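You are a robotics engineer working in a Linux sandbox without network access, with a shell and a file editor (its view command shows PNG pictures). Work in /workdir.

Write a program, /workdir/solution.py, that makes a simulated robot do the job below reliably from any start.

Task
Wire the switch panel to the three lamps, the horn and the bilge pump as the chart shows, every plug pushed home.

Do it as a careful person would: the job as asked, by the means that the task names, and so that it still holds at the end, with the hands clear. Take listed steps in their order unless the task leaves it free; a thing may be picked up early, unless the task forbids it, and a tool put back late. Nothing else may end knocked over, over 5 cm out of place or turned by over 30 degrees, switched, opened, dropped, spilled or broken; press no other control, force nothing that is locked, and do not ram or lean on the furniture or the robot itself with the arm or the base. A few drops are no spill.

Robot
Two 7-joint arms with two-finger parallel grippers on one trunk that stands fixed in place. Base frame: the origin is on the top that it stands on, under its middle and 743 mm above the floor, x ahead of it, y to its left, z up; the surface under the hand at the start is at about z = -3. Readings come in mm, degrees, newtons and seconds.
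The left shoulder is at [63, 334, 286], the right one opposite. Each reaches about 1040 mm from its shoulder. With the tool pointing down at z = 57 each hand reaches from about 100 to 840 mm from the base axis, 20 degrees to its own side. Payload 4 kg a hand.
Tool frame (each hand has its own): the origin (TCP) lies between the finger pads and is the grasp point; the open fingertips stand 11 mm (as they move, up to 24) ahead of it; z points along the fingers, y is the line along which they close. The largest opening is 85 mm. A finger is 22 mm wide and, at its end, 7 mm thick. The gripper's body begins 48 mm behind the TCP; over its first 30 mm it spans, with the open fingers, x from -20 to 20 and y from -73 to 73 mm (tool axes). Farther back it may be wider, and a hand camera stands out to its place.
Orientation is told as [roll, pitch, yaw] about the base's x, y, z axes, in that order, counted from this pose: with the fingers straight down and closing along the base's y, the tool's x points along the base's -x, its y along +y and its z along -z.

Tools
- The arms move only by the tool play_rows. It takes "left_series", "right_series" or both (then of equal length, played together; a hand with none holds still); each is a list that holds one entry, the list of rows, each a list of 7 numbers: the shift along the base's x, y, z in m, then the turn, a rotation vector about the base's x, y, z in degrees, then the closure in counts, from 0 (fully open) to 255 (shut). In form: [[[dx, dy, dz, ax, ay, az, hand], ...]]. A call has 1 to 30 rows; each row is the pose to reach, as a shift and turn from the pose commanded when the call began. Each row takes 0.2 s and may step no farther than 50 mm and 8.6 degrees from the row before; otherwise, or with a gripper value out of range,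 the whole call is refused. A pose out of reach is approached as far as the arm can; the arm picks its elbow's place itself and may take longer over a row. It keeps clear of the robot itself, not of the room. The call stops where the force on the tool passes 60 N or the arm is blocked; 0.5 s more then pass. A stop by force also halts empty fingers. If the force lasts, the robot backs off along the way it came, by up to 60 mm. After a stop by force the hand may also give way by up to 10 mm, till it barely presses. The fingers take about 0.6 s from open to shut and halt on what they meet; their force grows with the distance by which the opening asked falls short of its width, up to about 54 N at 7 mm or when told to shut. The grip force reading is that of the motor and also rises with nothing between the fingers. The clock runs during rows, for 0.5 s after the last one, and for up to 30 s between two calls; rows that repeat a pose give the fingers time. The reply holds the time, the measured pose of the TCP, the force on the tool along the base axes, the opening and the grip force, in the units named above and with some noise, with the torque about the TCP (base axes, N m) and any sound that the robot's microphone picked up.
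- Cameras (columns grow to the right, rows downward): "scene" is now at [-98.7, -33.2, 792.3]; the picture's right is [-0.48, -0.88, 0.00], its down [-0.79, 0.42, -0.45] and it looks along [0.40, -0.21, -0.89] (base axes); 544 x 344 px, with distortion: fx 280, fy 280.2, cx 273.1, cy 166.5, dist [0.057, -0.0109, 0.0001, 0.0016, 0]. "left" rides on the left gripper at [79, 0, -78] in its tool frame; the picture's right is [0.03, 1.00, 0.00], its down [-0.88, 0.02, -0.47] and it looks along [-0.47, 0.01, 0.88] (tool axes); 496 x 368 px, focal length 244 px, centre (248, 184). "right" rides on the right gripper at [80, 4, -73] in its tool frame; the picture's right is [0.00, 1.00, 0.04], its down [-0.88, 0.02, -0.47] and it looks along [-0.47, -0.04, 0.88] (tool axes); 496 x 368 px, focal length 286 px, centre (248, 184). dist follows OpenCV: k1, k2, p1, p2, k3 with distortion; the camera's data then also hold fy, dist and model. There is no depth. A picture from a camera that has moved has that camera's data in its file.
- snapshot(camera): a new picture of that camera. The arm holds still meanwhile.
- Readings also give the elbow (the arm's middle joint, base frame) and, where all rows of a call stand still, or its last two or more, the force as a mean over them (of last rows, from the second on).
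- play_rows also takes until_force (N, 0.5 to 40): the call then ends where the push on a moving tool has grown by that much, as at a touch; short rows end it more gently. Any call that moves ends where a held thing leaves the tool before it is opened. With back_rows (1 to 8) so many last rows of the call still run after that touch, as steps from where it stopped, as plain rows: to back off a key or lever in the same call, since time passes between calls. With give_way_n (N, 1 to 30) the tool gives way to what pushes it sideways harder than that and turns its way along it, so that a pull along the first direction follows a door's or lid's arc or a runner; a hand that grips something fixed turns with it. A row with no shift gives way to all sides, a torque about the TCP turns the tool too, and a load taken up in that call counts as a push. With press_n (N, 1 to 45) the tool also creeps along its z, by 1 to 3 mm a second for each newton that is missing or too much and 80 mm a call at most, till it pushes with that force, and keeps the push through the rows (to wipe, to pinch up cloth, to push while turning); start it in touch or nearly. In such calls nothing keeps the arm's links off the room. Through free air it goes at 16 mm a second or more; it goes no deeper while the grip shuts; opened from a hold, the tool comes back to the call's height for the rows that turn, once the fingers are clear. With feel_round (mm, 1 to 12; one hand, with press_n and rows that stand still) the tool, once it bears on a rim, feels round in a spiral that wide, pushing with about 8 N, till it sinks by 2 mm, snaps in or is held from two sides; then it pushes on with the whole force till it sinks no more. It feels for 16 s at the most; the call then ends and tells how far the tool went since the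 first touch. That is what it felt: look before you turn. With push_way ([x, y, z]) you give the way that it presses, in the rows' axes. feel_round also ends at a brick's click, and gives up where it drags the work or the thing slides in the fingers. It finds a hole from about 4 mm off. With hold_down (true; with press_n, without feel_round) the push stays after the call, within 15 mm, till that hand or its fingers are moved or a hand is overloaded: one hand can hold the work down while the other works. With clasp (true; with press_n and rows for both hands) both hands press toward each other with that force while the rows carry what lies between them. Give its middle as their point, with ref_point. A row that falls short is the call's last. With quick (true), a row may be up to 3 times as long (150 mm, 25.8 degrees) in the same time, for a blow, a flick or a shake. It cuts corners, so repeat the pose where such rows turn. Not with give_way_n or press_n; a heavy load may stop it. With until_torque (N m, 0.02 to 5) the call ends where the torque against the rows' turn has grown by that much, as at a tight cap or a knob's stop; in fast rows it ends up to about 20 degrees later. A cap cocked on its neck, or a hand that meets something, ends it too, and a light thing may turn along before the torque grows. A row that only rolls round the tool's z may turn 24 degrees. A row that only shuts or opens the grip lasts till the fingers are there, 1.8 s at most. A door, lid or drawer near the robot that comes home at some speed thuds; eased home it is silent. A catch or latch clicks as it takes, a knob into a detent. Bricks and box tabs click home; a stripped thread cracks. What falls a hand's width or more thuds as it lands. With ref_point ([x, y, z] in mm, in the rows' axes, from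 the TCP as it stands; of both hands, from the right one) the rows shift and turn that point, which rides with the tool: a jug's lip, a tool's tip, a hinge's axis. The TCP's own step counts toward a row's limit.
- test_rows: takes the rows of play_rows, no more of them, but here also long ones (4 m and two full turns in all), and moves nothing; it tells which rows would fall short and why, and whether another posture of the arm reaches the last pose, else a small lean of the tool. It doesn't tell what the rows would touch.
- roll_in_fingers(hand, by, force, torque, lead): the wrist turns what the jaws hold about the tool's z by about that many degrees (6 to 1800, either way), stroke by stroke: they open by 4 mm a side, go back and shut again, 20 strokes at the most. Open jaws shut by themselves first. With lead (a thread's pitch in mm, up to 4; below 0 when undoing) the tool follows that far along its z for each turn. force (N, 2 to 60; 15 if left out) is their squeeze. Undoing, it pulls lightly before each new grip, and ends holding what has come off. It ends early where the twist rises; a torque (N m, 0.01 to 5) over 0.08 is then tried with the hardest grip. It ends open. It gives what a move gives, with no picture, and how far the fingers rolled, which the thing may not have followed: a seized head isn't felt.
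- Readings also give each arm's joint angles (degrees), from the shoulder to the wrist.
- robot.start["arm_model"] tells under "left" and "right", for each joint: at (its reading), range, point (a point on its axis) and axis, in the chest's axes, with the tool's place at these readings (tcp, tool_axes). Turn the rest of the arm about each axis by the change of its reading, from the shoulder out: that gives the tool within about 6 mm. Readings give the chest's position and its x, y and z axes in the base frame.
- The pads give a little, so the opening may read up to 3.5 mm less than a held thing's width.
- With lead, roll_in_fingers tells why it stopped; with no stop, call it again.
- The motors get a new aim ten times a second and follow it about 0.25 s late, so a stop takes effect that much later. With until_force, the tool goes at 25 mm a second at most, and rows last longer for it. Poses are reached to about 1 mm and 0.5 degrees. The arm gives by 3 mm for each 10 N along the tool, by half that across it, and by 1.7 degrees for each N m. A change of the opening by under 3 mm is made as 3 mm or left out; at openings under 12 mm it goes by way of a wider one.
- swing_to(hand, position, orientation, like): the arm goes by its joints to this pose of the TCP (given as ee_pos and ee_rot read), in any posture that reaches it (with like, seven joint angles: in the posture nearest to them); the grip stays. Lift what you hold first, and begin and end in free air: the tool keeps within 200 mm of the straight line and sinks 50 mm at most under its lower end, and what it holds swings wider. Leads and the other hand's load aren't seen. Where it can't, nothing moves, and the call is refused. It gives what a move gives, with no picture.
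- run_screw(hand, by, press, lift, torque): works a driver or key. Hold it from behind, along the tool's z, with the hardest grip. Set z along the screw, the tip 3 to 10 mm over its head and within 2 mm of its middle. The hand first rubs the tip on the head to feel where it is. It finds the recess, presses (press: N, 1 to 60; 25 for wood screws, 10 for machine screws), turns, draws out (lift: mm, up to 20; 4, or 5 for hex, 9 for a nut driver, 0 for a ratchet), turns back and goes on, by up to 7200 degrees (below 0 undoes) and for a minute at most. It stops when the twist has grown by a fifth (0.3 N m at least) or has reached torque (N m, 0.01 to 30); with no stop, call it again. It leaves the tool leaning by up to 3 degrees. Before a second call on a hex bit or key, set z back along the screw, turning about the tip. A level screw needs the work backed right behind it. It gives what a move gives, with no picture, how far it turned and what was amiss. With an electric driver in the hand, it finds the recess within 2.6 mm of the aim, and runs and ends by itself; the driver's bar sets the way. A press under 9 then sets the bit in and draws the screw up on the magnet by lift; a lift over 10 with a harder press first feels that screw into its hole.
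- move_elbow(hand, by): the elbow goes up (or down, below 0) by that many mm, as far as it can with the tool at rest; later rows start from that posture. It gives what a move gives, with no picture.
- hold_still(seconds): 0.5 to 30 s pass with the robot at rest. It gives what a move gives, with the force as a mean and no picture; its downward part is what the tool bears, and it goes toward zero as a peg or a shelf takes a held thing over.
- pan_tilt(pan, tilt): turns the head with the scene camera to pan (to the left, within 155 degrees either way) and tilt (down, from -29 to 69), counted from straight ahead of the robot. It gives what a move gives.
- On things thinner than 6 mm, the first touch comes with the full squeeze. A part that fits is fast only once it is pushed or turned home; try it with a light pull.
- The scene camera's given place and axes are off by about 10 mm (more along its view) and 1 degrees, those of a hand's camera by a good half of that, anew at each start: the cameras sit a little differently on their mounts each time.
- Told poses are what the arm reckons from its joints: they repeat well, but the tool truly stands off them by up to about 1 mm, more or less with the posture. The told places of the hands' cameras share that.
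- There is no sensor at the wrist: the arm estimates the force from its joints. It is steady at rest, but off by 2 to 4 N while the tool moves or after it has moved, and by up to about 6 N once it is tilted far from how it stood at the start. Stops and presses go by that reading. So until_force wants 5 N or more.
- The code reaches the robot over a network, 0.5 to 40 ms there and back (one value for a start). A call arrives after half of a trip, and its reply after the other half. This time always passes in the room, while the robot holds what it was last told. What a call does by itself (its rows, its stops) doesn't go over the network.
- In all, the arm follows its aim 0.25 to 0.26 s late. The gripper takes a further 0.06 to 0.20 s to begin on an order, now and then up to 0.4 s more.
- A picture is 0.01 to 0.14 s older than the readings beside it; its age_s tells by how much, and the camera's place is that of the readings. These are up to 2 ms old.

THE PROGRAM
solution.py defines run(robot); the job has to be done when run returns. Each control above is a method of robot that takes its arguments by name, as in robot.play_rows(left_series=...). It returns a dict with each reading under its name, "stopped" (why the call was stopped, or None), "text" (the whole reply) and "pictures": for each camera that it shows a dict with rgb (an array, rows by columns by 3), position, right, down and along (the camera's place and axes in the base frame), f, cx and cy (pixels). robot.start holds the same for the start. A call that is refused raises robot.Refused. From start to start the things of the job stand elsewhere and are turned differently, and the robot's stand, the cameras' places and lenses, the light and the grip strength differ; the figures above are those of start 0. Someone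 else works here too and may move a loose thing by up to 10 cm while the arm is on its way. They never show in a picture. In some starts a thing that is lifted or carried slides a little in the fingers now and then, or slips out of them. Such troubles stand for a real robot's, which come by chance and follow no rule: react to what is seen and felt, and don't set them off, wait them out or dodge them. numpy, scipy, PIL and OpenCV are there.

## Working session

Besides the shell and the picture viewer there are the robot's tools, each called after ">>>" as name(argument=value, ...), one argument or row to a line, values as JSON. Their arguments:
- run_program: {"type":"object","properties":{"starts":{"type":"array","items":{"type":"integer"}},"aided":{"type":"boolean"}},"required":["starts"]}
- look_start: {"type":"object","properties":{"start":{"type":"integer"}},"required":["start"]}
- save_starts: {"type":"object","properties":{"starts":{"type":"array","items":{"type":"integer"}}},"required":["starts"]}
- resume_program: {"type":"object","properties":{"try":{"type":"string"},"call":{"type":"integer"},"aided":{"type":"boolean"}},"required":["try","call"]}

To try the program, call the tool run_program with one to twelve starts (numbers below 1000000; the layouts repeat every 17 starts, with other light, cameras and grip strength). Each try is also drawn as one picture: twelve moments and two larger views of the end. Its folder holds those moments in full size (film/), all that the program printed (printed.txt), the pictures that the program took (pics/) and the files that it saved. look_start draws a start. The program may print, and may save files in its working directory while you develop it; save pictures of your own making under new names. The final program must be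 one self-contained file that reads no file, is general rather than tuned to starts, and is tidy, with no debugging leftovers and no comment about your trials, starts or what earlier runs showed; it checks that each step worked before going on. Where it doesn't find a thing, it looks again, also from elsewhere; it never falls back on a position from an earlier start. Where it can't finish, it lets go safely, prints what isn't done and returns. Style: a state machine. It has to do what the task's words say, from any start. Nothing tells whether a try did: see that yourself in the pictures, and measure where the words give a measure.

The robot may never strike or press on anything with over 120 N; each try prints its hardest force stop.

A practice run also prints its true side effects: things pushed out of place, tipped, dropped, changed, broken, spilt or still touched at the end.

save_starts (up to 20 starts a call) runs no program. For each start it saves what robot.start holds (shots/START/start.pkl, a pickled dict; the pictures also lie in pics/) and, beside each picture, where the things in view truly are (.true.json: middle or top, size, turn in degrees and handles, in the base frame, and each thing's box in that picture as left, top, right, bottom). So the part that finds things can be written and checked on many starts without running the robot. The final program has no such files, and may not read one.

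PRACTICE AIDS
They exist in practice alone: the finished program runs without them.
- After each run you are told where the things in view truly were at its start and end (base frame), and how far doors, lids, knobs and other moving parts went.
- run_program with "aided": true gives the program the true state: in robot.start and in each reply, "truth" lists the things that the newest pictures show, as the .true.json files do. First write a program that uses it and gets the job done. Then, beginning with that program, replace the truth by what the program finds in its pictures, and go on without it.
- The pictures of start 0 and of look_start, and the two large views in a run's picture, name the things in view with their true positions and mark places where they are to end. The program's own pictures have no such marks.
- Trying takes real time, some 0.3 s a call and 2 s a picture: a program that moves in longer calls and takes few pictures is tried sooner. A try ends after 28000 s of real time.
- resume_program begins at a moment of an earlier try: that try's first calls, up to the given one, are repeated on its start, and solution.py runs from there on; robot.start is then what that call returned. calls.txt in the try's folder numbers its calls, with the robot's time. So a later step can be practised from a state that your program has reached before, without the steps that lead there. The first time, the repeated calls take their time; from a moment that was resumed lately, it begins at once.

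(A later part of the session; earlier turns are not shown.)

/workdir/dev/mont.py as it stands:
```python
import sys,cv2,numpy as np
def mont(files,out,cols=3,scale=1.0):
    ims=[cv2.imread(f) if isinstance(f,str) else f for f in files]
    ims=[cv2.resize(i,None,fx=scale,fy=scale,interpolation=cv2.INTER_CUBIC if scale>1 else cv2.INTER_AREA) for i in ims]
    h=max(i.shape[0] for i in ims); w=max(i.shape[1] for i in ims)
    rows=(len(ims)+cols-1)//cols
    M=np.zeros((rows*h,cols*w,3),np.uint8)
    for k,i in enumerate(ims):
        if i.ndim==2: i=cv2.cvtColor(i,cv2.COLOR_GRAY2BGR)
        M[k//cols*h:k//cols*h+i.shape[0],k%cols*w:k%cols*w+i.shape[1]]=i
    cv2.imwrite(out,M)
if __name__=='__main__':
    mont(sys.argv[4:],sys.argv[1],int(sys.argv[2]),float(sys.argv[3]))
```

>>> run_program(
  starts=[0],
  aided=true,
)

```text
start 0: the program ran to its end; ended at 26 s after 29 calls; force stops 0; side effects: none; picture: runs/003_start0/film.png
truly, at the start (base frame, mm): red lead middle [218.0, 86.0, 3.0]; red plug middle [300.0, 69.0, 5.0], turned -107.0 degrees; red plug middle [324.0, 80.0, 6.0], turned -110.0 degrees; yellow lead middle [231.0, 151.0, 2.0]; yellow plug middle [301.0, 213.0, 5.0], turned -70.0 degrees; yellow plug middle [326.0, 199.0, 5.0], turned -46.0 degrees; white lead middle [271.0, -248.0, 0.0]; white plug middle [338.0, -158.0, 5.0], turned -50.0 degrees; white plug middle [377.0, -232.0, 5.0], turned -67.0 degrees; brown lead middle [220.0, -387.0, 0.0]; brown plug middle [290.0, -361.0, 5.0], turned -97.0 degrees; brown plug middle [337.0, -364.0, 5.0], turned -70.0 degrees; green lead middle [271.0, -63.0, 0.0]; green plug middle [373.0, -19.0, 5.0], turned -80.0 degrees; green plug middle [372.0, -102.0, 5.0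], turned -97.0 degrees; wiring chart middle [653.0, -85.0, 141.0], turned -88.0 degrees
truly, at the end (base frame, mm): red lead middle [218.0, 86.0, 3.0]; red plug middle [300.0, 69.0, 5.0], turned -107.0 degrees; red plug middle [324.0, 80.0, 6.0], turned -110.0 degrees; yellow lead middle [231.0, 151.0, 2.0]; yellow plug middle [301.0, 213.0, 5.0], turned -70.0 degrees; yellow plug middle [326.0, 199.0, 5.0], turned -46.0 degrees; white lead middle [271.0, -248.0, 0.0]; white plug middle [338.0, -158.0, 5.0], turned -50.0 degrees; white plug middle [377.0, -232.0, 5.0], turned -67.0 degrees; brown lead middle [220.0, -387.0, 0.0]; brown plug middle [290.0, -361.0, 5.0], turned -97.0 degrees; brown plug middle [337.0, -364.0, 5.0], turned -70.0 degrees; green lead middle [271.0, -63.0, 0.0]; green plug middle [373.0, -19.0, 5.0], turned -80.0 degrees; green plug middle [372.0, -102.0, 5.0], turned -97.0 degrees; wiring chart middle [653.0, -85.0, 141.0], turned -88.0 degrees
: -97.0, 'tilt': 90, 'foot_top_z': [-3.0, 12.0]}, {'name': 'brown plug', 'centre': [337.0, -364.0, 5.0], 'size': [15.0, 15.0, 48.0], 'yaw': -70.0, 'tilt': 90, 'foot_top_z': [-3.0, 12.0]}, {'name': 'green lead', 'centre': [271.0, -63.0, 0.0], 'corners': [[212.0, -43.0, -1.0], [223.0, -97.0, -1.0], [350.0, -100.0, 5.0], [351.0, -23.0, 5.0]], 'top_z': 5.0}, {'name': 'green plug', 'centre': [373.0, -19.0, 5.0], 'size': [15.0, 15.0, 48.0], 'yaw': -80.0, 'tilt': 90, 'foot_top_z': [-3.0, 12.0]}, {'name': 'green plug', 'centre': [372.0, -102.0, 5.0], 'size': [15.0, 15.0, 48.0], 'yaw': -97.0, 'tilt': 90, 'foot_top_z': [-3.0, 12.0]}, {'name': 'wiring chart', 'centre': [653.0, -85.0, 141.0], 'size': [396.0, 182.0, 288.0], 'yaw': -88.0, 'tilt': 0, 'foot_top_z': [-3.0, 285.0]}], 'pictures': {}}
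clock: 18.8
left_ee_pos: [404.4, -108.8, 197.3]
left_ee_rot: [0.1, -44.8, 0.3]
left_contact_force: [-0.9, 1.1, -1.4]
left_moment: [-0.03, -0.28, -0.28]
left_finger_gap: 85.3
left_grip_force: 0.2
left_joint angles: [35.2, 57.0, -71.9, 99.1, 94.4, 97.0, 52.2]
left_elbow: [351.0, 137.1, 520.0]
right_ee_pos: [495.2, -447.1, 317.3]
right_ee_rot: [0.0, 0.0, 0.0]
right_contact_force: [0.7, 0.5, -0.3]
right_moment: [-0.03, 0.12, 0.1]
right_finger_gap: 85.3
right_grip_force: 0.1
right_joint angles: [22.5, 26.6, 59.9, 82.0, -22.9, 84.4, -143.0]
right_elbow: [242.1, -264.1, 660.1]
chest position: [0.0, 0.1, 285.9]
chest axes: [[1.0, 0.0, 0.0], [0.0, 1.0, 0.0], [0.0, 0.0, 1.0]]
head pan, tilt: [-5.0, 55.1] []
[400. -80. 200.] 0.58 19.7 [404.3, -108.8, 197.3] [0.1, -44.8, 0.3] [-0.9, 1.1, -1.3] 68.5 [35.2, 57.0, -71.9, 99.1, 94.4, 97.0, 52.2] None []
[400. -80. 200.] 0.69 20.8 [404.4, -108.8, 197.3] [0.1, -44.8, 0.3] [-0.9, 1.1, -1.3] 52.4 [35.2, 57.0, -71.9, 99.1, 94.4, 97.0, 52.2] None []
[400. -80. 200.] 0.58 21.7 [404.4, -108.8, 197.2] [0.0, -44.8, 0.3] [-0.9, 1.1, -1.4] 35.1 [35.2, 57.0, -71.9, 99.1, 94.4, 96.9, 52.2] None []
[400. -80. 200.] 0.57 22.7 [404.4, -108.8, 197.2] [0.0, -44.8, 0.3] [-0.9, 1.1, -1.4] 25.2 [35.2, 57.0, -71.9, 99.1, 94.4, 96.9, 52.2] None []
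[400. -80. 200.] 0.72 23.8 [404.4, -108.8, 197.2] [0.0, -44.8, 0.3] [-0.9, 1.1, -1.3] 18.3 [35.2, 57.0, -71.9, 99.1, 94.4, 96.9, 52.2] None []
[400. -80. 200.] 0.93 24.9 [404.4, -108.8, 197.2] [0.0, -44.8, 0.3] [-0.9, 1.1, -1.4] 11.2 [35.2, 57.0, -71.9, 99.1, 94.4, 97.0, 52.2] None []
[400. -80. 200.] 0.84 26.0 [404.4, -108.8, 197.2] [0.0, -44.8, 0.3] [-0.9, 1.1, -1.4] 0.0 [35.2, 57.0, -71.9, 99.1, 94.4, 96.9, 52.2] None []
```

```bash
cd /workdir; ls runs runs/003_start0 runs/003_start0/pics; cut -c1-700 runs/003_start0/printed.txt | grep -v '^right\|^chest' | head -60; python3 dev/mont.py view/a.png 3 1.3 runs/003_start0/pics/*left.png; python3 dev/mont.py view/b.png 4 0.9 shots/{17,18,19,34,36,51,100,257,1003,5004,20011,99999,123456,555555,777001,900002}/pics/000_scene.png
```

```text
runs:
003_start0

runs/003_start0:
calls.txt
film
film.png
pics
printed.txt
solution.py

runs/003_start0/pics:
000_left.json
000_left.png
000_right.json
000_right.png
000_scene.json
000_scene.png
002_left.json
002_left.png
004_left.json
004_left.png
006_left.json
006_left.png
009_left.json
009_left.png
011_left.json
011_left.png
014_left.json
014_left.png
016_left.json
016_left.png
018_left.json
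018_left.png
020_left.json
020_left.png
024_scene.json
024_scene.png
033_left.json
033_left.png
['Refused', 'start']
[330, -8, 250] 1.12 1.7 [329.4, -8.2, 250.2] [-0.1, -0.1, 0.0] [2.2, 0.5, -0.4] 85.3 [47.3, 19.9, -5.6, 93.0, 2.1, 67.1, 126.6] None []
clock: 1.7
left_ee_pos: [329.4, -8.2, 250.2]
left_ee_rot: [-0.1, -0.1, 0.0]
left_contact_force: [2.2, 0.5, -0.4]
left_moment: [0.05, 0.46, -0.11]
left_finger_gap: 85.3
left_grip_force: 0.0
left_joint angles: [47.3, 19.9, -5.6, 93.0, 2.1, 67.1, 126.6]
left_elbow: [161.1, 228.9, 682.1]
left joints allow a turn about the tool's z of: [110.0, -360.0]
head pan, tilt: [-28.4, 63.2]
dict_keys(['stopped', 'text', 'clock', 'left_ee_pos', 'left_ee_rot', 'left_contact_force', 'left_moment', 'left_finger_gap', 'left_grip_force', 'left_joint angles', 'left_elbow', 'right_ee_pos', 'right_ee_rot', 'right_contact_force', 'right_moment', 'right_finger_gap', 'right_grip_force', 'right_joint angles', 'right_elbow', "left joints allow a turn about the tool's z of", 'chest position', 'chest axes', 'head pan, tilt', 'truth', 'pictures'])
taken
dict_keys(['stopped', 'text', 'taken', 'truth', 'pictures'])
[330, -30, 130] 0.89 3.0 [330.3, -29.9, 129.3] [0.0, 0.0, 0.0] [1.7, 1.0, -0.5] 85.3 [49.8, 31.0, -4.7, 100.7, 3.2, 48.5, 124.1] None []
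[373, -19, 50] 0.79 4.2 [373.1, -18.6, 49.1] [-0.1, 0.0, -0.1] [0.3, -0.1, -0.5] 41.2 [45.6, 40.7, -3.4, 101.1, 3.5, 38.3, 129.1] None []
[340, -60, 70] 0.97 5.6 [339.8, -60.5, 70.1] [-0.1, -30.0, 0.1] [-0.8, 0.9, -2.1] 85.3 [94.2, 41.6, 32.2, 114.3, 22.5, 19.7, 88.4] None []
[370, -60, 45] 0.52 6.3 [370.0, -60.3, 45.0] [0.0, -30.1, 0.1] [0.0, 0.8, 0.1] 85.3 [89.3, 45.6, 31.1, 112.7, 23.3, 15.8, 89.3] None []
[340, 170, 70] 4.81 13.6 [344.1, 141.3, 67.1] [0.4, -29.9, -0.2] [1.2, 0.4, -0.2] 85.3 [8.3, 72.0, -85.6, 144.9, 96.6, 99.5, 27.8] None []
[365, 170, 45] 0.59 14.3 [368.7, 142.1, 42.0] [0.5, -29.9, -0.2] [-0.7, 1.1, -0.4] 85.3 [4.8, 73.6, -78.7, 142.9, 104.7, 95.7, 32.2] None []
[300, 0, 150] 1.29 16.1 [303.5, -29.1, 147.3] [0.5, -29.9, -0.1] [0.5, 1.5, -2.7] 85.3 [29.2, 60.1, -84.6, 115.5, 83.1, 96.7, 38.9] None []
[400, -80, 200] 0.97 17.4 [404.7, -109.1, 197.5] [0.3, -44.7, 0.3] [-1.1, 1.2, -1.3] 85.3 [35.2, 57.0, -71.9, 98.8, 94.3, 97.0, 52.4] None []
{'stopped': None, 'text': 'left hand would fall short: row 1, 2, 3 (row 1: joint 6 at its end (1 is at the shoulder); short by 10.0 mm and 9.0 degrees; no clear posture reaches the last pose from here)', 'left hand would fall short': 'row 1, 2, 3 (row 1: joint 6 at its end (1 is at the shoulder); short by 10.0 mm and 9.0 degrees; no clear posture reaches the last pose from here)', 'truth': [{'name': 'red lead', 'centre': [218.0, 86.0, 3.0], 'corners': [[160.0, 70.0, 0.0], [303.0, 88.0, 8.0], [303.0, 88.0, 8.0], [177.0, 125.0, -1.0]], 'top_z': 8.0}, {'name': 'red plug', 'centre': [300.0, 69.0, 5.0], 'size': [15.0, 15.0, 48.0], 'yaw': -107.0, 'tilt': 90, 'foot_top_z': [-3.0, 12.0]}, {'name': '
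clock: 18.8
left_ee_pos: [404.4, -108.8, 197.3]
left_ee_rot: [0.1, -44.8, 0.3]
left_contact_force: [-0.9, 1.1, -1.4]
left_moment: [-0.03, -0.28, -0.28]
left_finger_gap: 85.3
left_grip_force: 0.2
left_joint angles: [35.2, 57.0, -71.9, 99.1, 94.4, 97.0, 52.2]
left_elbow: [351.0, 137.1, 520.0]
head pan, tilt: [-5.0, 55.1] []
[400. -80. 200.] 0.58 19.7 [404.3, -108.8, 197.3] [0.1, -44.8, 0.3] [-0.9, 1.1, -1.3] 68.5 [35.2, 57.0, -71.9, 99.1, 94.4, 97.0, 52.2] None []
[400. -80. 200.] 0.69 20.8 [404.4, -108.8, 197.3] [0.1, -44.8, 0.3] [-0.9, 1.1, -1.3] 52.4 [35.2, 57.0, -71.9, 99.1, 94.4, 97.0, 52.2] None []
[400. -80. 200.] 0.58 21.7 [404.4, -108.8, 197.2] [0.0, -44.8, 0.3] [-0.9, 1.1, -1.4] 35.1 [35.2, 57.0, -71.9, 99.1, 94.4, 96.9, 52.2] None []
[400. -80. 200.] 0.57 22.7 [404.4, -108.8, 197.2] [0.0, -44.8, 0.3] [-0.9, 1.1, -1.4] 25.2 [35.2, 57.0, -71.9, 99.1, 94.4, 96.9, 52.2] None []
[400. -80. 200.] 0.72 23.8 [404.4, -108.8, 197.2] [0.0, -44.8, 0.3] [-0.9, 1.1, -1.3] 18.3 [35.2, 57.0, -71.9, 99.1, 94.4, 96.9, 52.2] None []
[400. -80. 200.] 0.93 24.9 [404.4, -108.8, 197.2] [0.0, -44.8, 0.3] [-0.9, 1.1, -1.4] 11.2 [35.2, 57.0, -71.9, 99.1, 94.4, 97.0, 52.2] None []
[400. -80. 200.] 0.84 26.0 [404.4, -108.8, 197.2] [0.0, -44.8, 0.3] [-0.9, 1.1, -1.4] 0.0 [35.2, 57.0, -71.9, 99.1, 94.4, 96.9, 52.2] None []
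```

View /workdir/view/a.png

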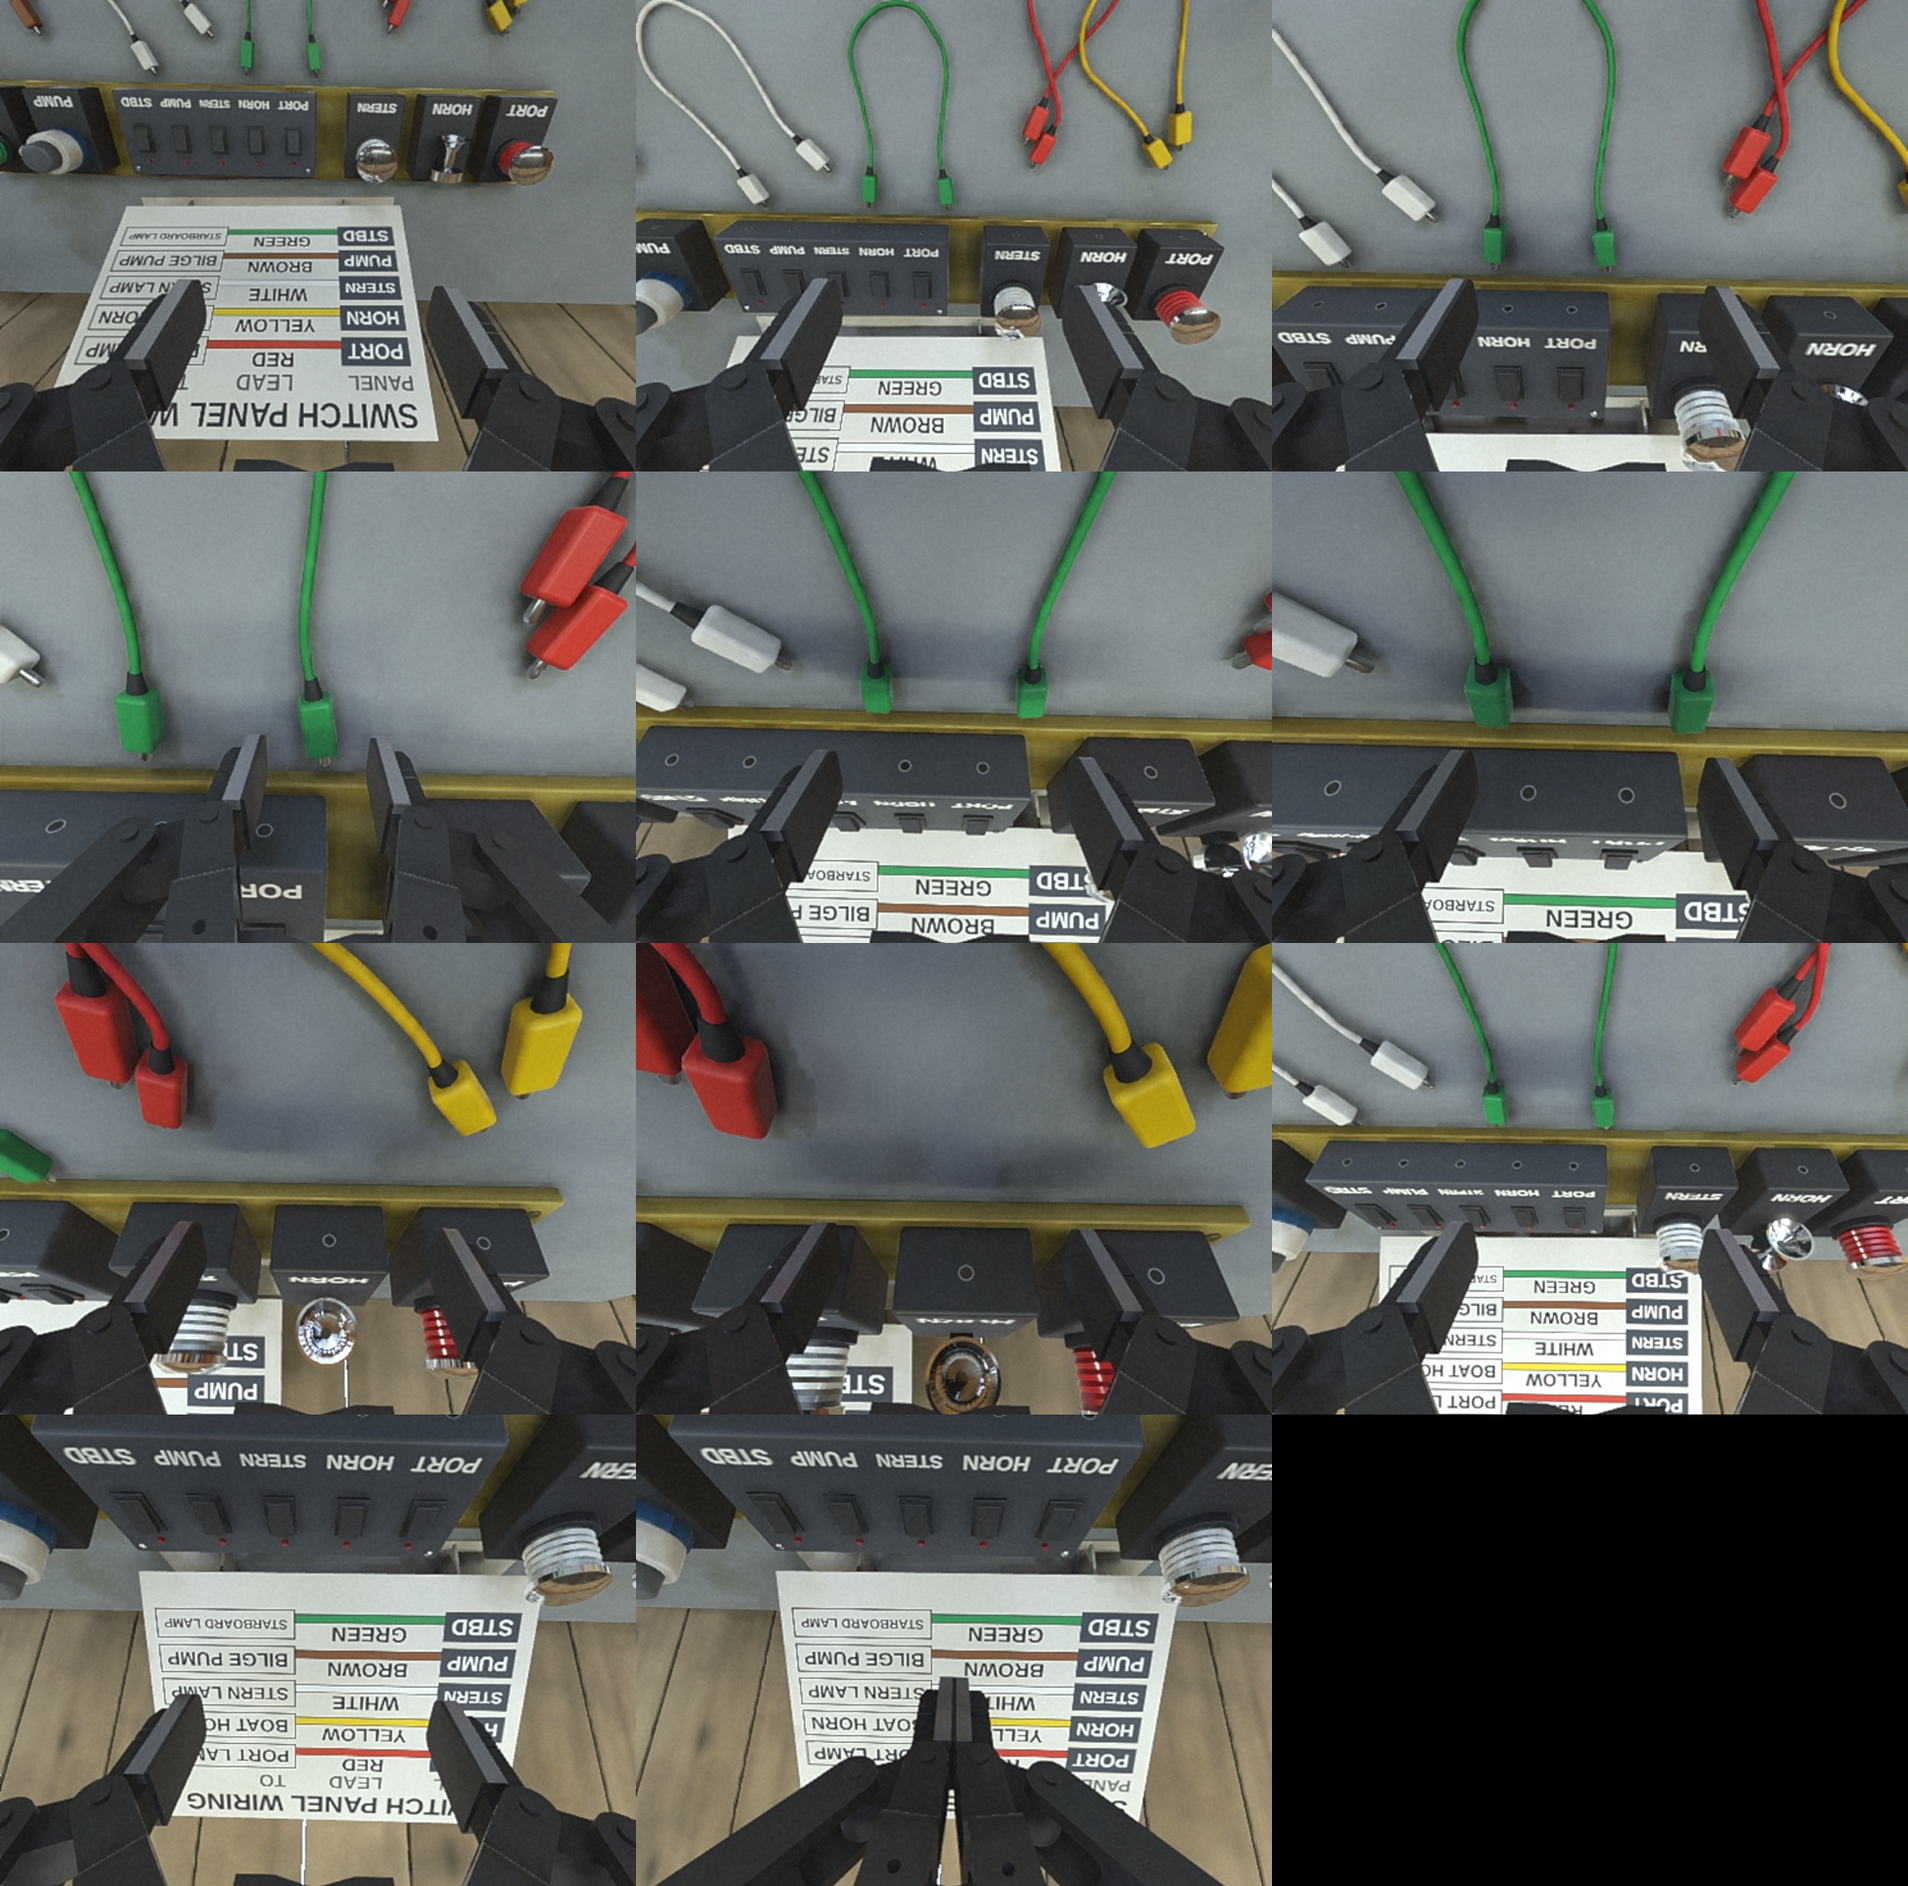

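View /workdir/view/b.png

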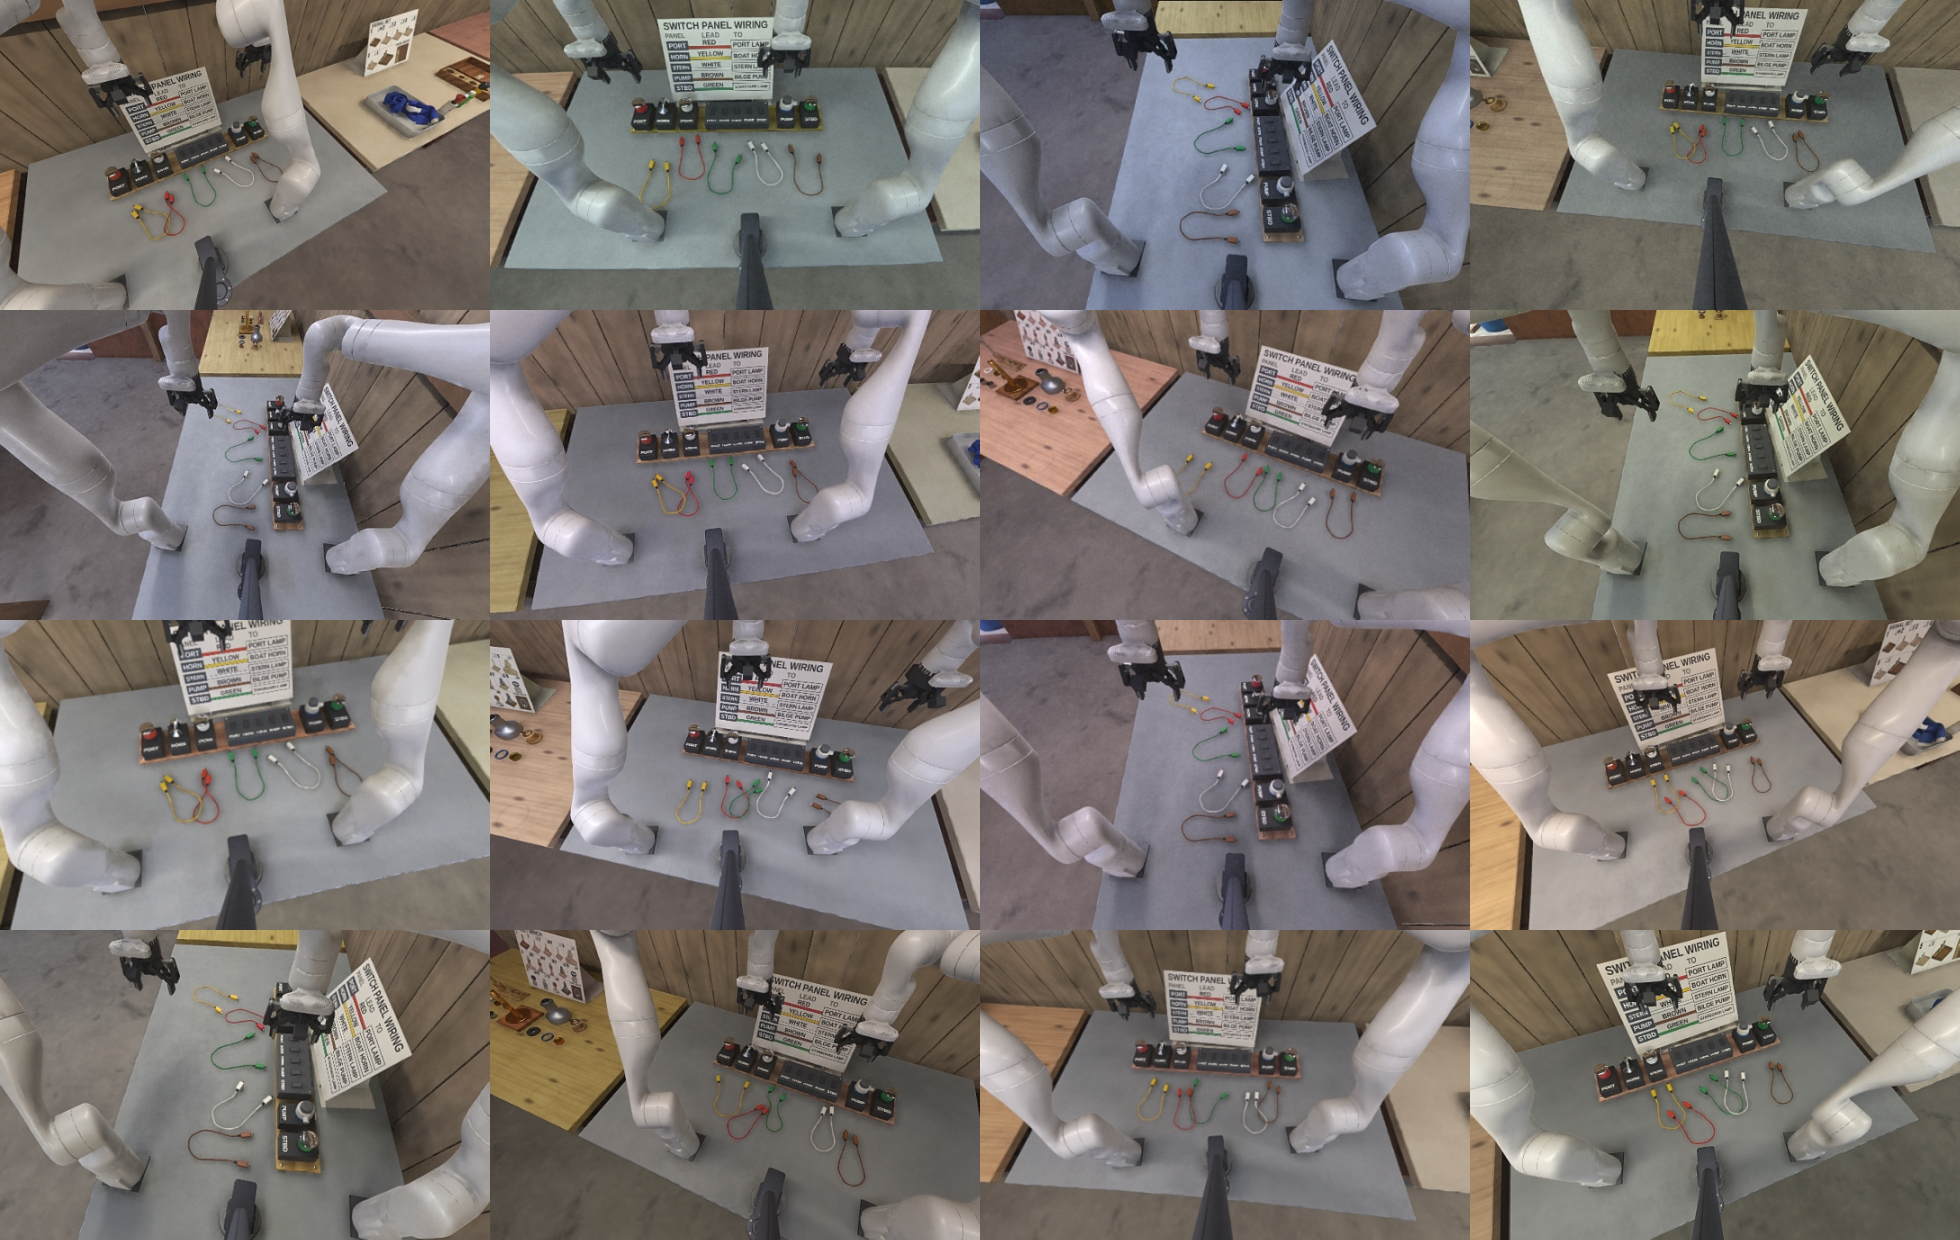

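```bash
cd /workdir
cat > dev/geo.py <<'E'
import json,cv2,numpy as np
def load(p):
    j=json.load(open(p.replace('.png','.json'))); j={k:(np.array(v,float) if isinstance(v,list) else v) for k,v in j.items()}
    j['rgb']=cv2.imread(p)[:,:,::-1].copy(); return j
def ray(c,u,v):
    d=c['along']+(u-c['cx'])/c['f']*c['right']+(v-c['cy'])/c['f']*c['down']; return d/np.linalg.norm(d)
def tri(obs):
    A=np.zeros((3,3));b=np.zeros(3)
    for c,u,v in obs:
        d=ray(c,u,v);M=np.eye(3)-np.outer(d,d);A+=M;b+=M@c['position']
    return np.linalg.solve(A,b)
E
cat > dev/t1.py <<'E'
from geo import *
P='runs/003_start0/pics/%03d_left.png'
c={k:load(P%k) for k in (0,2,4,6,9,11,14,16,18,20)}
pos={0:(0,0),2:(1,0),4:(2,0),6:(0,1),9:(1,1),11:(2,1),14:(0,2),16:(1,2),18:(2,2),20:(0,3)}
def o(k,x,y): return c[k],(x*1935/1932-645*pos[k][0])/1.3,(y*1935/1932-478*pos[k][1])/1.3
print('pPORT',tri([o(4,1591,313),o(6,268,840),o(9,995,777),o(11,1646,804),o(18,1593,1180)]))
print('pHORN',tri([o(4,1526,312),o(9,916,775),o(11,1547,802),o(18,1536,1178)]))
print('pPUMP',tri([o(4,1393,310),o(9,759,771),o(11,1349,798),o(18,1421,1177)]))
print('STERN',tri([o(9,1165,781),o(11,1860,810),o(18,1716,1181),o(2,1029,237)]))
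print('HORN',tri([o(4,1853,318),o(14,333,1255),o(16,978,1288),o(18,1825,1184)]))
print('PORT',tri([o(14,489,1258),o(16,1171,1291),o(2,1198,240)]))
print('label pHORN',tri([o(0,257,106),o(2,887,254),o(4,1523,346),o(20,364,1479),o(18,1536,1208)]))
print('label HORN',tri([o(0,457,111),o(2,1117,260),o(4,1862,354),o(14,333,1295),o(18,1823,1212)]))
print('chart STBD',tri([o(0,370,238),o(2,1016,384),o(20,1133,1647),o(18,1677,1298)]))
print('chart PORT',tri([o(0,383,355),o(20,1108,1775),o(18,1677,1421)]))
print('chart corner',tri([o(0,406,208),o(2,1056,341),o(20,1192,1594),o(18,1724,1255)]),tri([o(0,129,208),o(2,746,341),o(20,785,1591),o(18,1397,1251)]))
print('lamp top',tri([o(0,381,163),o(2,1031,324),o(20,1220,1604)]))
print('plank corner',tri([o(2,1232,223),o(14,571,1212),o(16,1262,1232)]))
from mont import mont
mont([c[4]['rgb'][200:290,0:250,::-1],c[18]['rgb'][130:220,20:270,::-1],c[2]['rgb'][150:240,50:300,::-1],c[6]['rgb'][220:310,20:270,::-1]],'view/a.png',2,4)
E
python3 dev/t1.py
```

```text
pPORT [409.96927091 -39.3351474   29.979207  ]
pHORN [409.32063819 -85.7387544   30.27064803]
pPUMP [ 410.89779797 -178.76691567   29.98396943]
STERN [409.21499248  61.81798847  30.20784401]
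HORN [407.5876157  151.31820054  30.96216737]
PORT [405.28807555 240.05722339  32.07965411]
label pHORN [422.88218755 -84.52973516  49.94033585]
label HORN [422.28580751 152.65843743  49.66808234]
chart STBD [432.22587615  39.79455696 171.07425784]
chart PORT [452.67500801  44.55867885 236.47280119]
chart corner [424.92108707  74.80148296 142.1670541 ] [ 379.33474302 -120.06078827  187.10690134]
lamp top [396.76366632  48.05774706 175.15016915]
plank corner [397.65763141 291.69042704   5.49404401]
```

View /workdir/view/a.png

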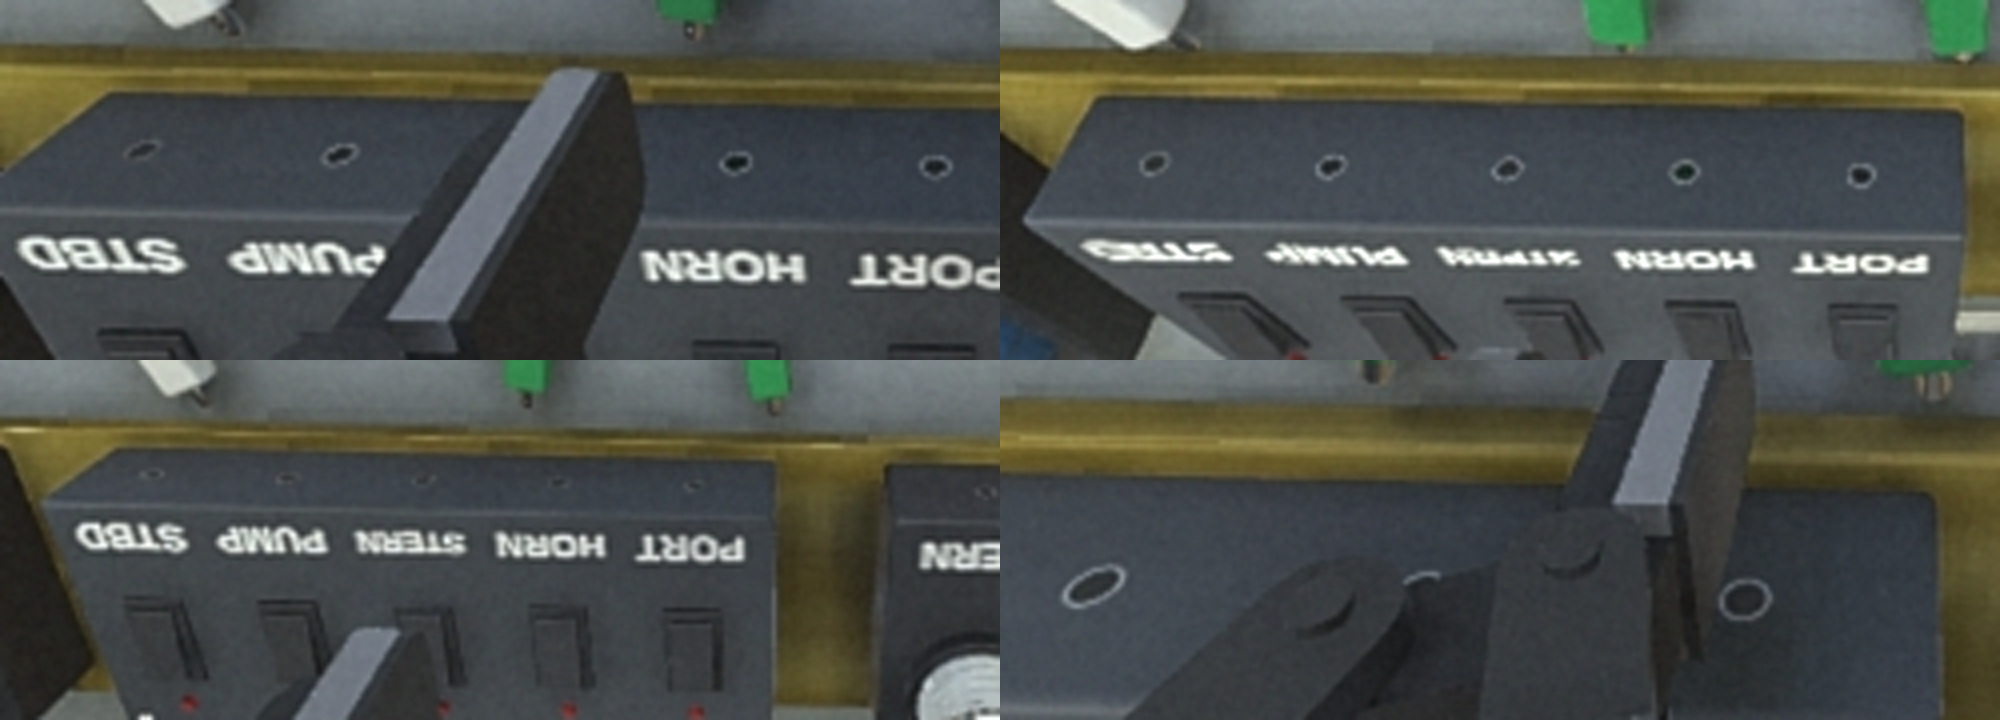

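```bash
cd /workdir; cat > dev/exp_base.py <<'E'
import numpy as np, pickle, time
from scipy.spatial.transform import Rotation as Rot
np.set_printoptions(precision=1,suppress=True,linewidth=200)
R0=np.diag([-1.,1,-1])
def rot(rpy): return Rot.from_euler('xyz',rpy,degrees=True).as_matrix()@R0
def Rz(a): return Rot.from_euler('z',a).as_matrix()
def Ry(a): return Rot.from_euler('y',a).as_matrix()
def wrap(a): return (np.asarray(a)+180)%360-180
def ik(hand,p,R,swivel,flip=False,back=False):
    p=np.array(p,float)
    if hand=='right':
        M=np.diag([1,-1,1.]);p=M@p;R=M@R@M
    S=np.array([60,330,286.]);a,b=421,314.4
    w=p-309.6*R[:,2]-S;d=np.linalg.norm(w);u=w/d
    t=(a*a-b*b+d*d)/(2*d);r=np.sqrt(max(0,a*a-t*t))
    up=np.array([0,0,1.])-u*u[2];up/=np.linalg.norm(up);side=np.cross(up,u)
    s=np.radians(swivel);e=u*t+r*(np.cos(s)*up+np.sin(s)*side)
    q1=np.arctan2(e[1],e[0]);q2=np.arccos(e[2]/a)
    A=Rz(q1)@Ry(q2);f=A.T@(w-e);f/=np.linalg.norm(f)
    q3=np.arctan2(f[1],f[0]);q4=np.arccos(f[2])
    B=(A@Rz(q3)@Ry(q4)).T@R
    q5=np.arctan2(B[1,2],B[0,2]);q6=np.arccos(B[2,2]);q7=np.arctan2(B[2,1],-B[2,0])
    q=np.degrees([-q1,q2,-q3,q4,-q5,q6,np.pi-q7])
    if flip:q=q*[1,1,1,1,1,-1,1]+[0,0,0,0,180,0,180]
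    if back:q=q*[1,-1,1,1,1,1,1]+[180,0,180,0,0,0,0]
    return wrap(q)
class Arm:
    def __init__(s,robot,h):
        s.r=robot;s.h=h;s.p=np.array(robot.start[h+'_ee_pos'],float);s.R=rot(robot.start[h+'_ee_rot']);s.g=0;s.o=robot.start
    def log(s,o,tag=''):
        s.o=o;h=s.h
        print(tag,'t',o['clock'],'err',np.array(o[h+'_ee_pos'])-s.p,'at',o[h+'_ee_pos'],o[h+'_ee_rot'],'F',o[h+'_contact_force'],o[h+'_finger_gap'],np.round(o[h+'_joint angles']).astype(int),o['stopped'] or '',{k:v for k,v in o.items() if k not in s.r.start and 'allow' not in k} or '')
    def swing(s,p,rpy,like=None):
        k={} if like is None else dict(like=[float(x) for x in like])
        try:o=s.r.swing_to(hand=s.h,position=[float(x) for x in p],orientation=[float(x) for x in rpy],**k)
        except s.r.Refused as e: print('refused',e);return
        s.p=np.array(p,float);s.R=rot(rpy);s.log(o,'swing');return o
    def sync(s):
        s.p=np.array(s.o[s.h+'_ee_pos']);s.R=rot(s.o[s.h+'_ee_rot'])
    def move(s,p=None,R=None,g=None,step=40,hold=0,tag='',**k):
        p=s.p if p is None else p;R=s.R if R is None else R; g=s.g if g is None else g
        d=np.array(p,float)-s.p; rv=Rot.from_matrix(R@s.R.T).as_rotvec(degrees=True)
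        n=int(max(1,np.ceil(np.linalg.norm(d)/step),np.ceil(np.linalg.norm(rv)/8)))
        rows=[[*(d*(i+1)/n/1000),*(rv*(i+1)/n),g] for i in range(n)];rows+=[rows[-1]]*hold
        o=s.r.play_rows(**{s.h+'_series':[[[float(x) for x in r] for r in rows]]},**k)
        s.p=np.array(p,float);s.R=R;s.g=g;s.log(o,tag)
        if np.linalg.norm(s.p-o[s.h+'_ee_pos'])>3 or Rot.from_matrix(rot(o[s.h+'_ee_rot'])@R.T).magnitude()>.03:s.sync()
        return o
E
cat dev/exp_base.py - > solution.py <<'E'
def run(robot):
    L=Arm(robot,'left');R=Arm(robot,'right')
    print(ik('left',L.p,L.R,0),ik('right',R.p,R.R,-20))
    R.move([400,-650,350])
    for sw,flip in ((0,False),(25,True),(-25,True)):
        like=ik('left',[380,-50,250],rot([0,0,0]),sw,flip);print('=====',like)
        if not L.swing([380,-50,250],[0,0,0],like):continue
        for p in ([360,-150,90],[360,250,90],[260,100,90]):
            L.move(p,rot([0,0,0]))
            for y in (-50,-100,-150,0,70,140,0): L.move(p,rot([0,0,y]),tag=str(y))
            print()
        L.move([380,-50,250],rot([0,0,0]))
E
```

```text
(no output)
```

>>> run_program(
  starts=[0],
  aided=true,
)

```text
start 0: the program ran to its end; ended at 146 s after 54 calls; force stops 0; side effects: none; picture: runs/004_start0/film.png
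truly, at the start (base frame, mm): red lead middle [218.0, 86.0, 3.0]; red plug middle [300.0, 69.0, 5.0], turned -107.0 degrees; red plug middle [324.0, 80.0, 6.0], turned -110.0 degrees; yellow lead middle [231.0, 151.0, 2.0]; yellow plug middle [301.0, 213.0, 5.0], turned -70.0 degrees; yellow plug middle [326.0, 199.0, 5.0], turned -46.0 degrees; white lead middle [271.0, -248.0, 0.0]; white plug middle [338.0, -158.0, 5.0], turned -50.0 degrees; white plug middle [377.0, -232.0, 5.0], turned -67.0 degrees; brown lead middle [220.0, -387.0, 0.0]; brown plug middle [290.0, -361.0, 5.0], turned -97.0 degrees; brown plug middle [337.0, -364.0, 5.0], turned -70.0 degrees; green lead middle [271.0, -63.0, 0.0]; green plug middle [373.0, -19.0, 5.0], turned -80.0 degrees; green plug middle [372.0, -102.0, 5.0], turned -97.0 degrees; wiring chart middle [653.0, -85.0, 141.0], turned -88.0 degrees
truly, at the end (base frame, mm): red lead middle [218.0, 86.0, 3.0]; red plug middle [300.0, 69.0, 5.0], turned -107.0 degrees; red plug middle [324.0, 80.0, 6.0], turned -110.0 degrees; yellow lead middle [231.0, 151.0, 2.0]; yellow plug middle [301.0, 213.0, 5.0], turned -70.0 degrees; yellow plug middle [326.0, 199.0, 5.0], turned -46.0 degrees; white lead middle [271.0, -248.0, 0.0]; white plug middle [338.0, -158.0, 5.0], turned -50.0 degrees; white plug middle [377.0, -232.0, 5.0], turned -67.0 degrees; brown lead middle [220.0, -387.0, 0.0]; brown plug middle [290.0, -361.0, 5.0], turned -97.0 degrees; brown plug middle [337.0, -364.0, 5.0], turned -70.0 degrees; green lead middle [271.0, -63.0, 0.0]; green plug middle [373.0, -19.0, 5.0], turned -80.0 degrees; green plug middle [372.0, -102.0, 5.0], turned -97.0 degrees; wiring chart middle [653.0, -85.0, 141.0], turned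 -88.0 degrees
144  -63  -83]  

 t 104.3 err [ 0.2 -0.5  0.3] at [360.2, 249.5, 90.3] [0.2, 0.1, -0.1] F [1.3, -0.1, 0.4] 85.3 [ -20   31  -47  128 -141  -37  -55]  
-50 t 107.0 err [-0.3  0.1  0. ] at [359.7, 250.1, 90.0] [0.1, 0.0, -50.0] F [0.9, -0.2, -0.4] 85.3 [ -28   37  -60  128 -130  -44  -17]  
-100 t 109.0 err [-0.3 -0.3 -0.1] at [359.7, 249.7, 89.9] [0.1, 0.2, -100.1] F [0.1, 0.7, -0.8] 85.3 [ -32   46  -72  128 -121  -53   23]  
-150 t 110.9 err [-0.2 -0.2  0.2] at [359.8, 249.8, 90.2] [0.0, -0.1, -150.1] F [0.8, 0.2, -0.5] 85.3 [ -35   54  -81  128 -116  -63   66]  
0 t 115.2 err [-0.1 -0.3 -0.5] at [359.9, 249.7, 89.5] [0.3, 0.1, 0.3] F [1.1, 0.1, -1.3] 85.3 [ -20   31  -47  128 -141  -37  -56]  
70 t 117.5 err [-0.1  0.  -0.5] at [359.9, 250.0, 89.5] [0.2, 0.1, 70.0] F [1.0, 1.1, -2.3] 85.3 [  -6   25  -27  128 -158  -31 -108]  
140 t 119.9 err [-0.1 -0.2  0. ] at [359.9, 249.8, 90.0] [0.0, -0.1, 140.1] F [1.1, -0.6, 0.9] 85.3 [   6   23  -11  129 -171  -29 -164]  
0 t 124.1 err [-0.1 -0.4  0. ] at [359.9, 249.6, 90.0] [0.1, 0.2, -0.1] F [0.7, 1.4, 0.8] 85.3 [ -22   32  -51  128 -138  -38  -59]  

 t 125.8 err [-0.6 -0.8  0.4] at [259.4, 99.2, 90.4] [0.2, 0.2, 0.0] F [0.6, 2.0, -0.7] 85.3 [  14   30  -48  129 -141  -36  -90]  
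-50 t 127.7 err [-0.4 -0.4 -0.5] at [259.6, 99.6, 89.5] [-0.1, 0.1, -50.1] F [1.3, -0.3, 0.4] 85.3 [   6   37  -61  129 -130  -43  -52]  
-100 t 129.6 err [ 0.  -0.3  0.4] at [260.0, 99.7, 90.4] [0.0, 0.2, -100.0] F [0.1, 0.5, -0.1] 85.3 [   1   46  -72  128 -122  -53  -12]  
-150 t 131.5 err [-0.7 -0.2 -0.2] at [259.3, 99.8, 89.8] [0.1, -0.1, -150.4] F [-0.3, 0.6, -0.3] 85.3 [  -1   54  -82  129 -116  -63   31]  
0 t 135.9 err [-0.3 -0.5 -0.4] at [259.7, 99.5, 89.6] [0.2, 0.0, 0.1] F [-0.2, 0.5, -0.8] 85.3 [  13   31  -48  129 -140  -37  -92]  
70 t 138.2 err [-0.4  0.3  0.3] at [259.6, 100.3, 90.3] [0.2, 0.1, 69.9] F [0.0, 1.1, -0.1] 85.3 [  26   25  -29  129 -157  -31 -143]  
140 t 140.3 err [0.9 1.1 0.4] at [260.9, 101.1, 90.4] [0.3, 0.1, 121.8] F [0.3, 0.3, -0.7] 85.3 [  42   22   -8  130 -174  -28 -176]  {'left hand out of reach, approached as far as the arm can': 'row 8 (row 8: joint 5, 7 at its end (1 is at the shoulder); short by 2.0 mm and 10.0 degrees)'}
0 t 144.0 err [ 0.1  0.  -0.5] at [260.1, 100.0, 89.5] [-0.4, 0.0, -0.1] F [0.6, 0.6, 0.6] 85.3 [  16   29  -44  129 -144  -34  -86]  

 t 146.0 err [-0.1  0.1 -0.3] at [379.9, -49.9, 249.7] [-0.4, 0.1, 0.0] F [-0.6, 2.2, -2.3] 85.3 [  22   36  -49   79 -153  -76  -72]
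```

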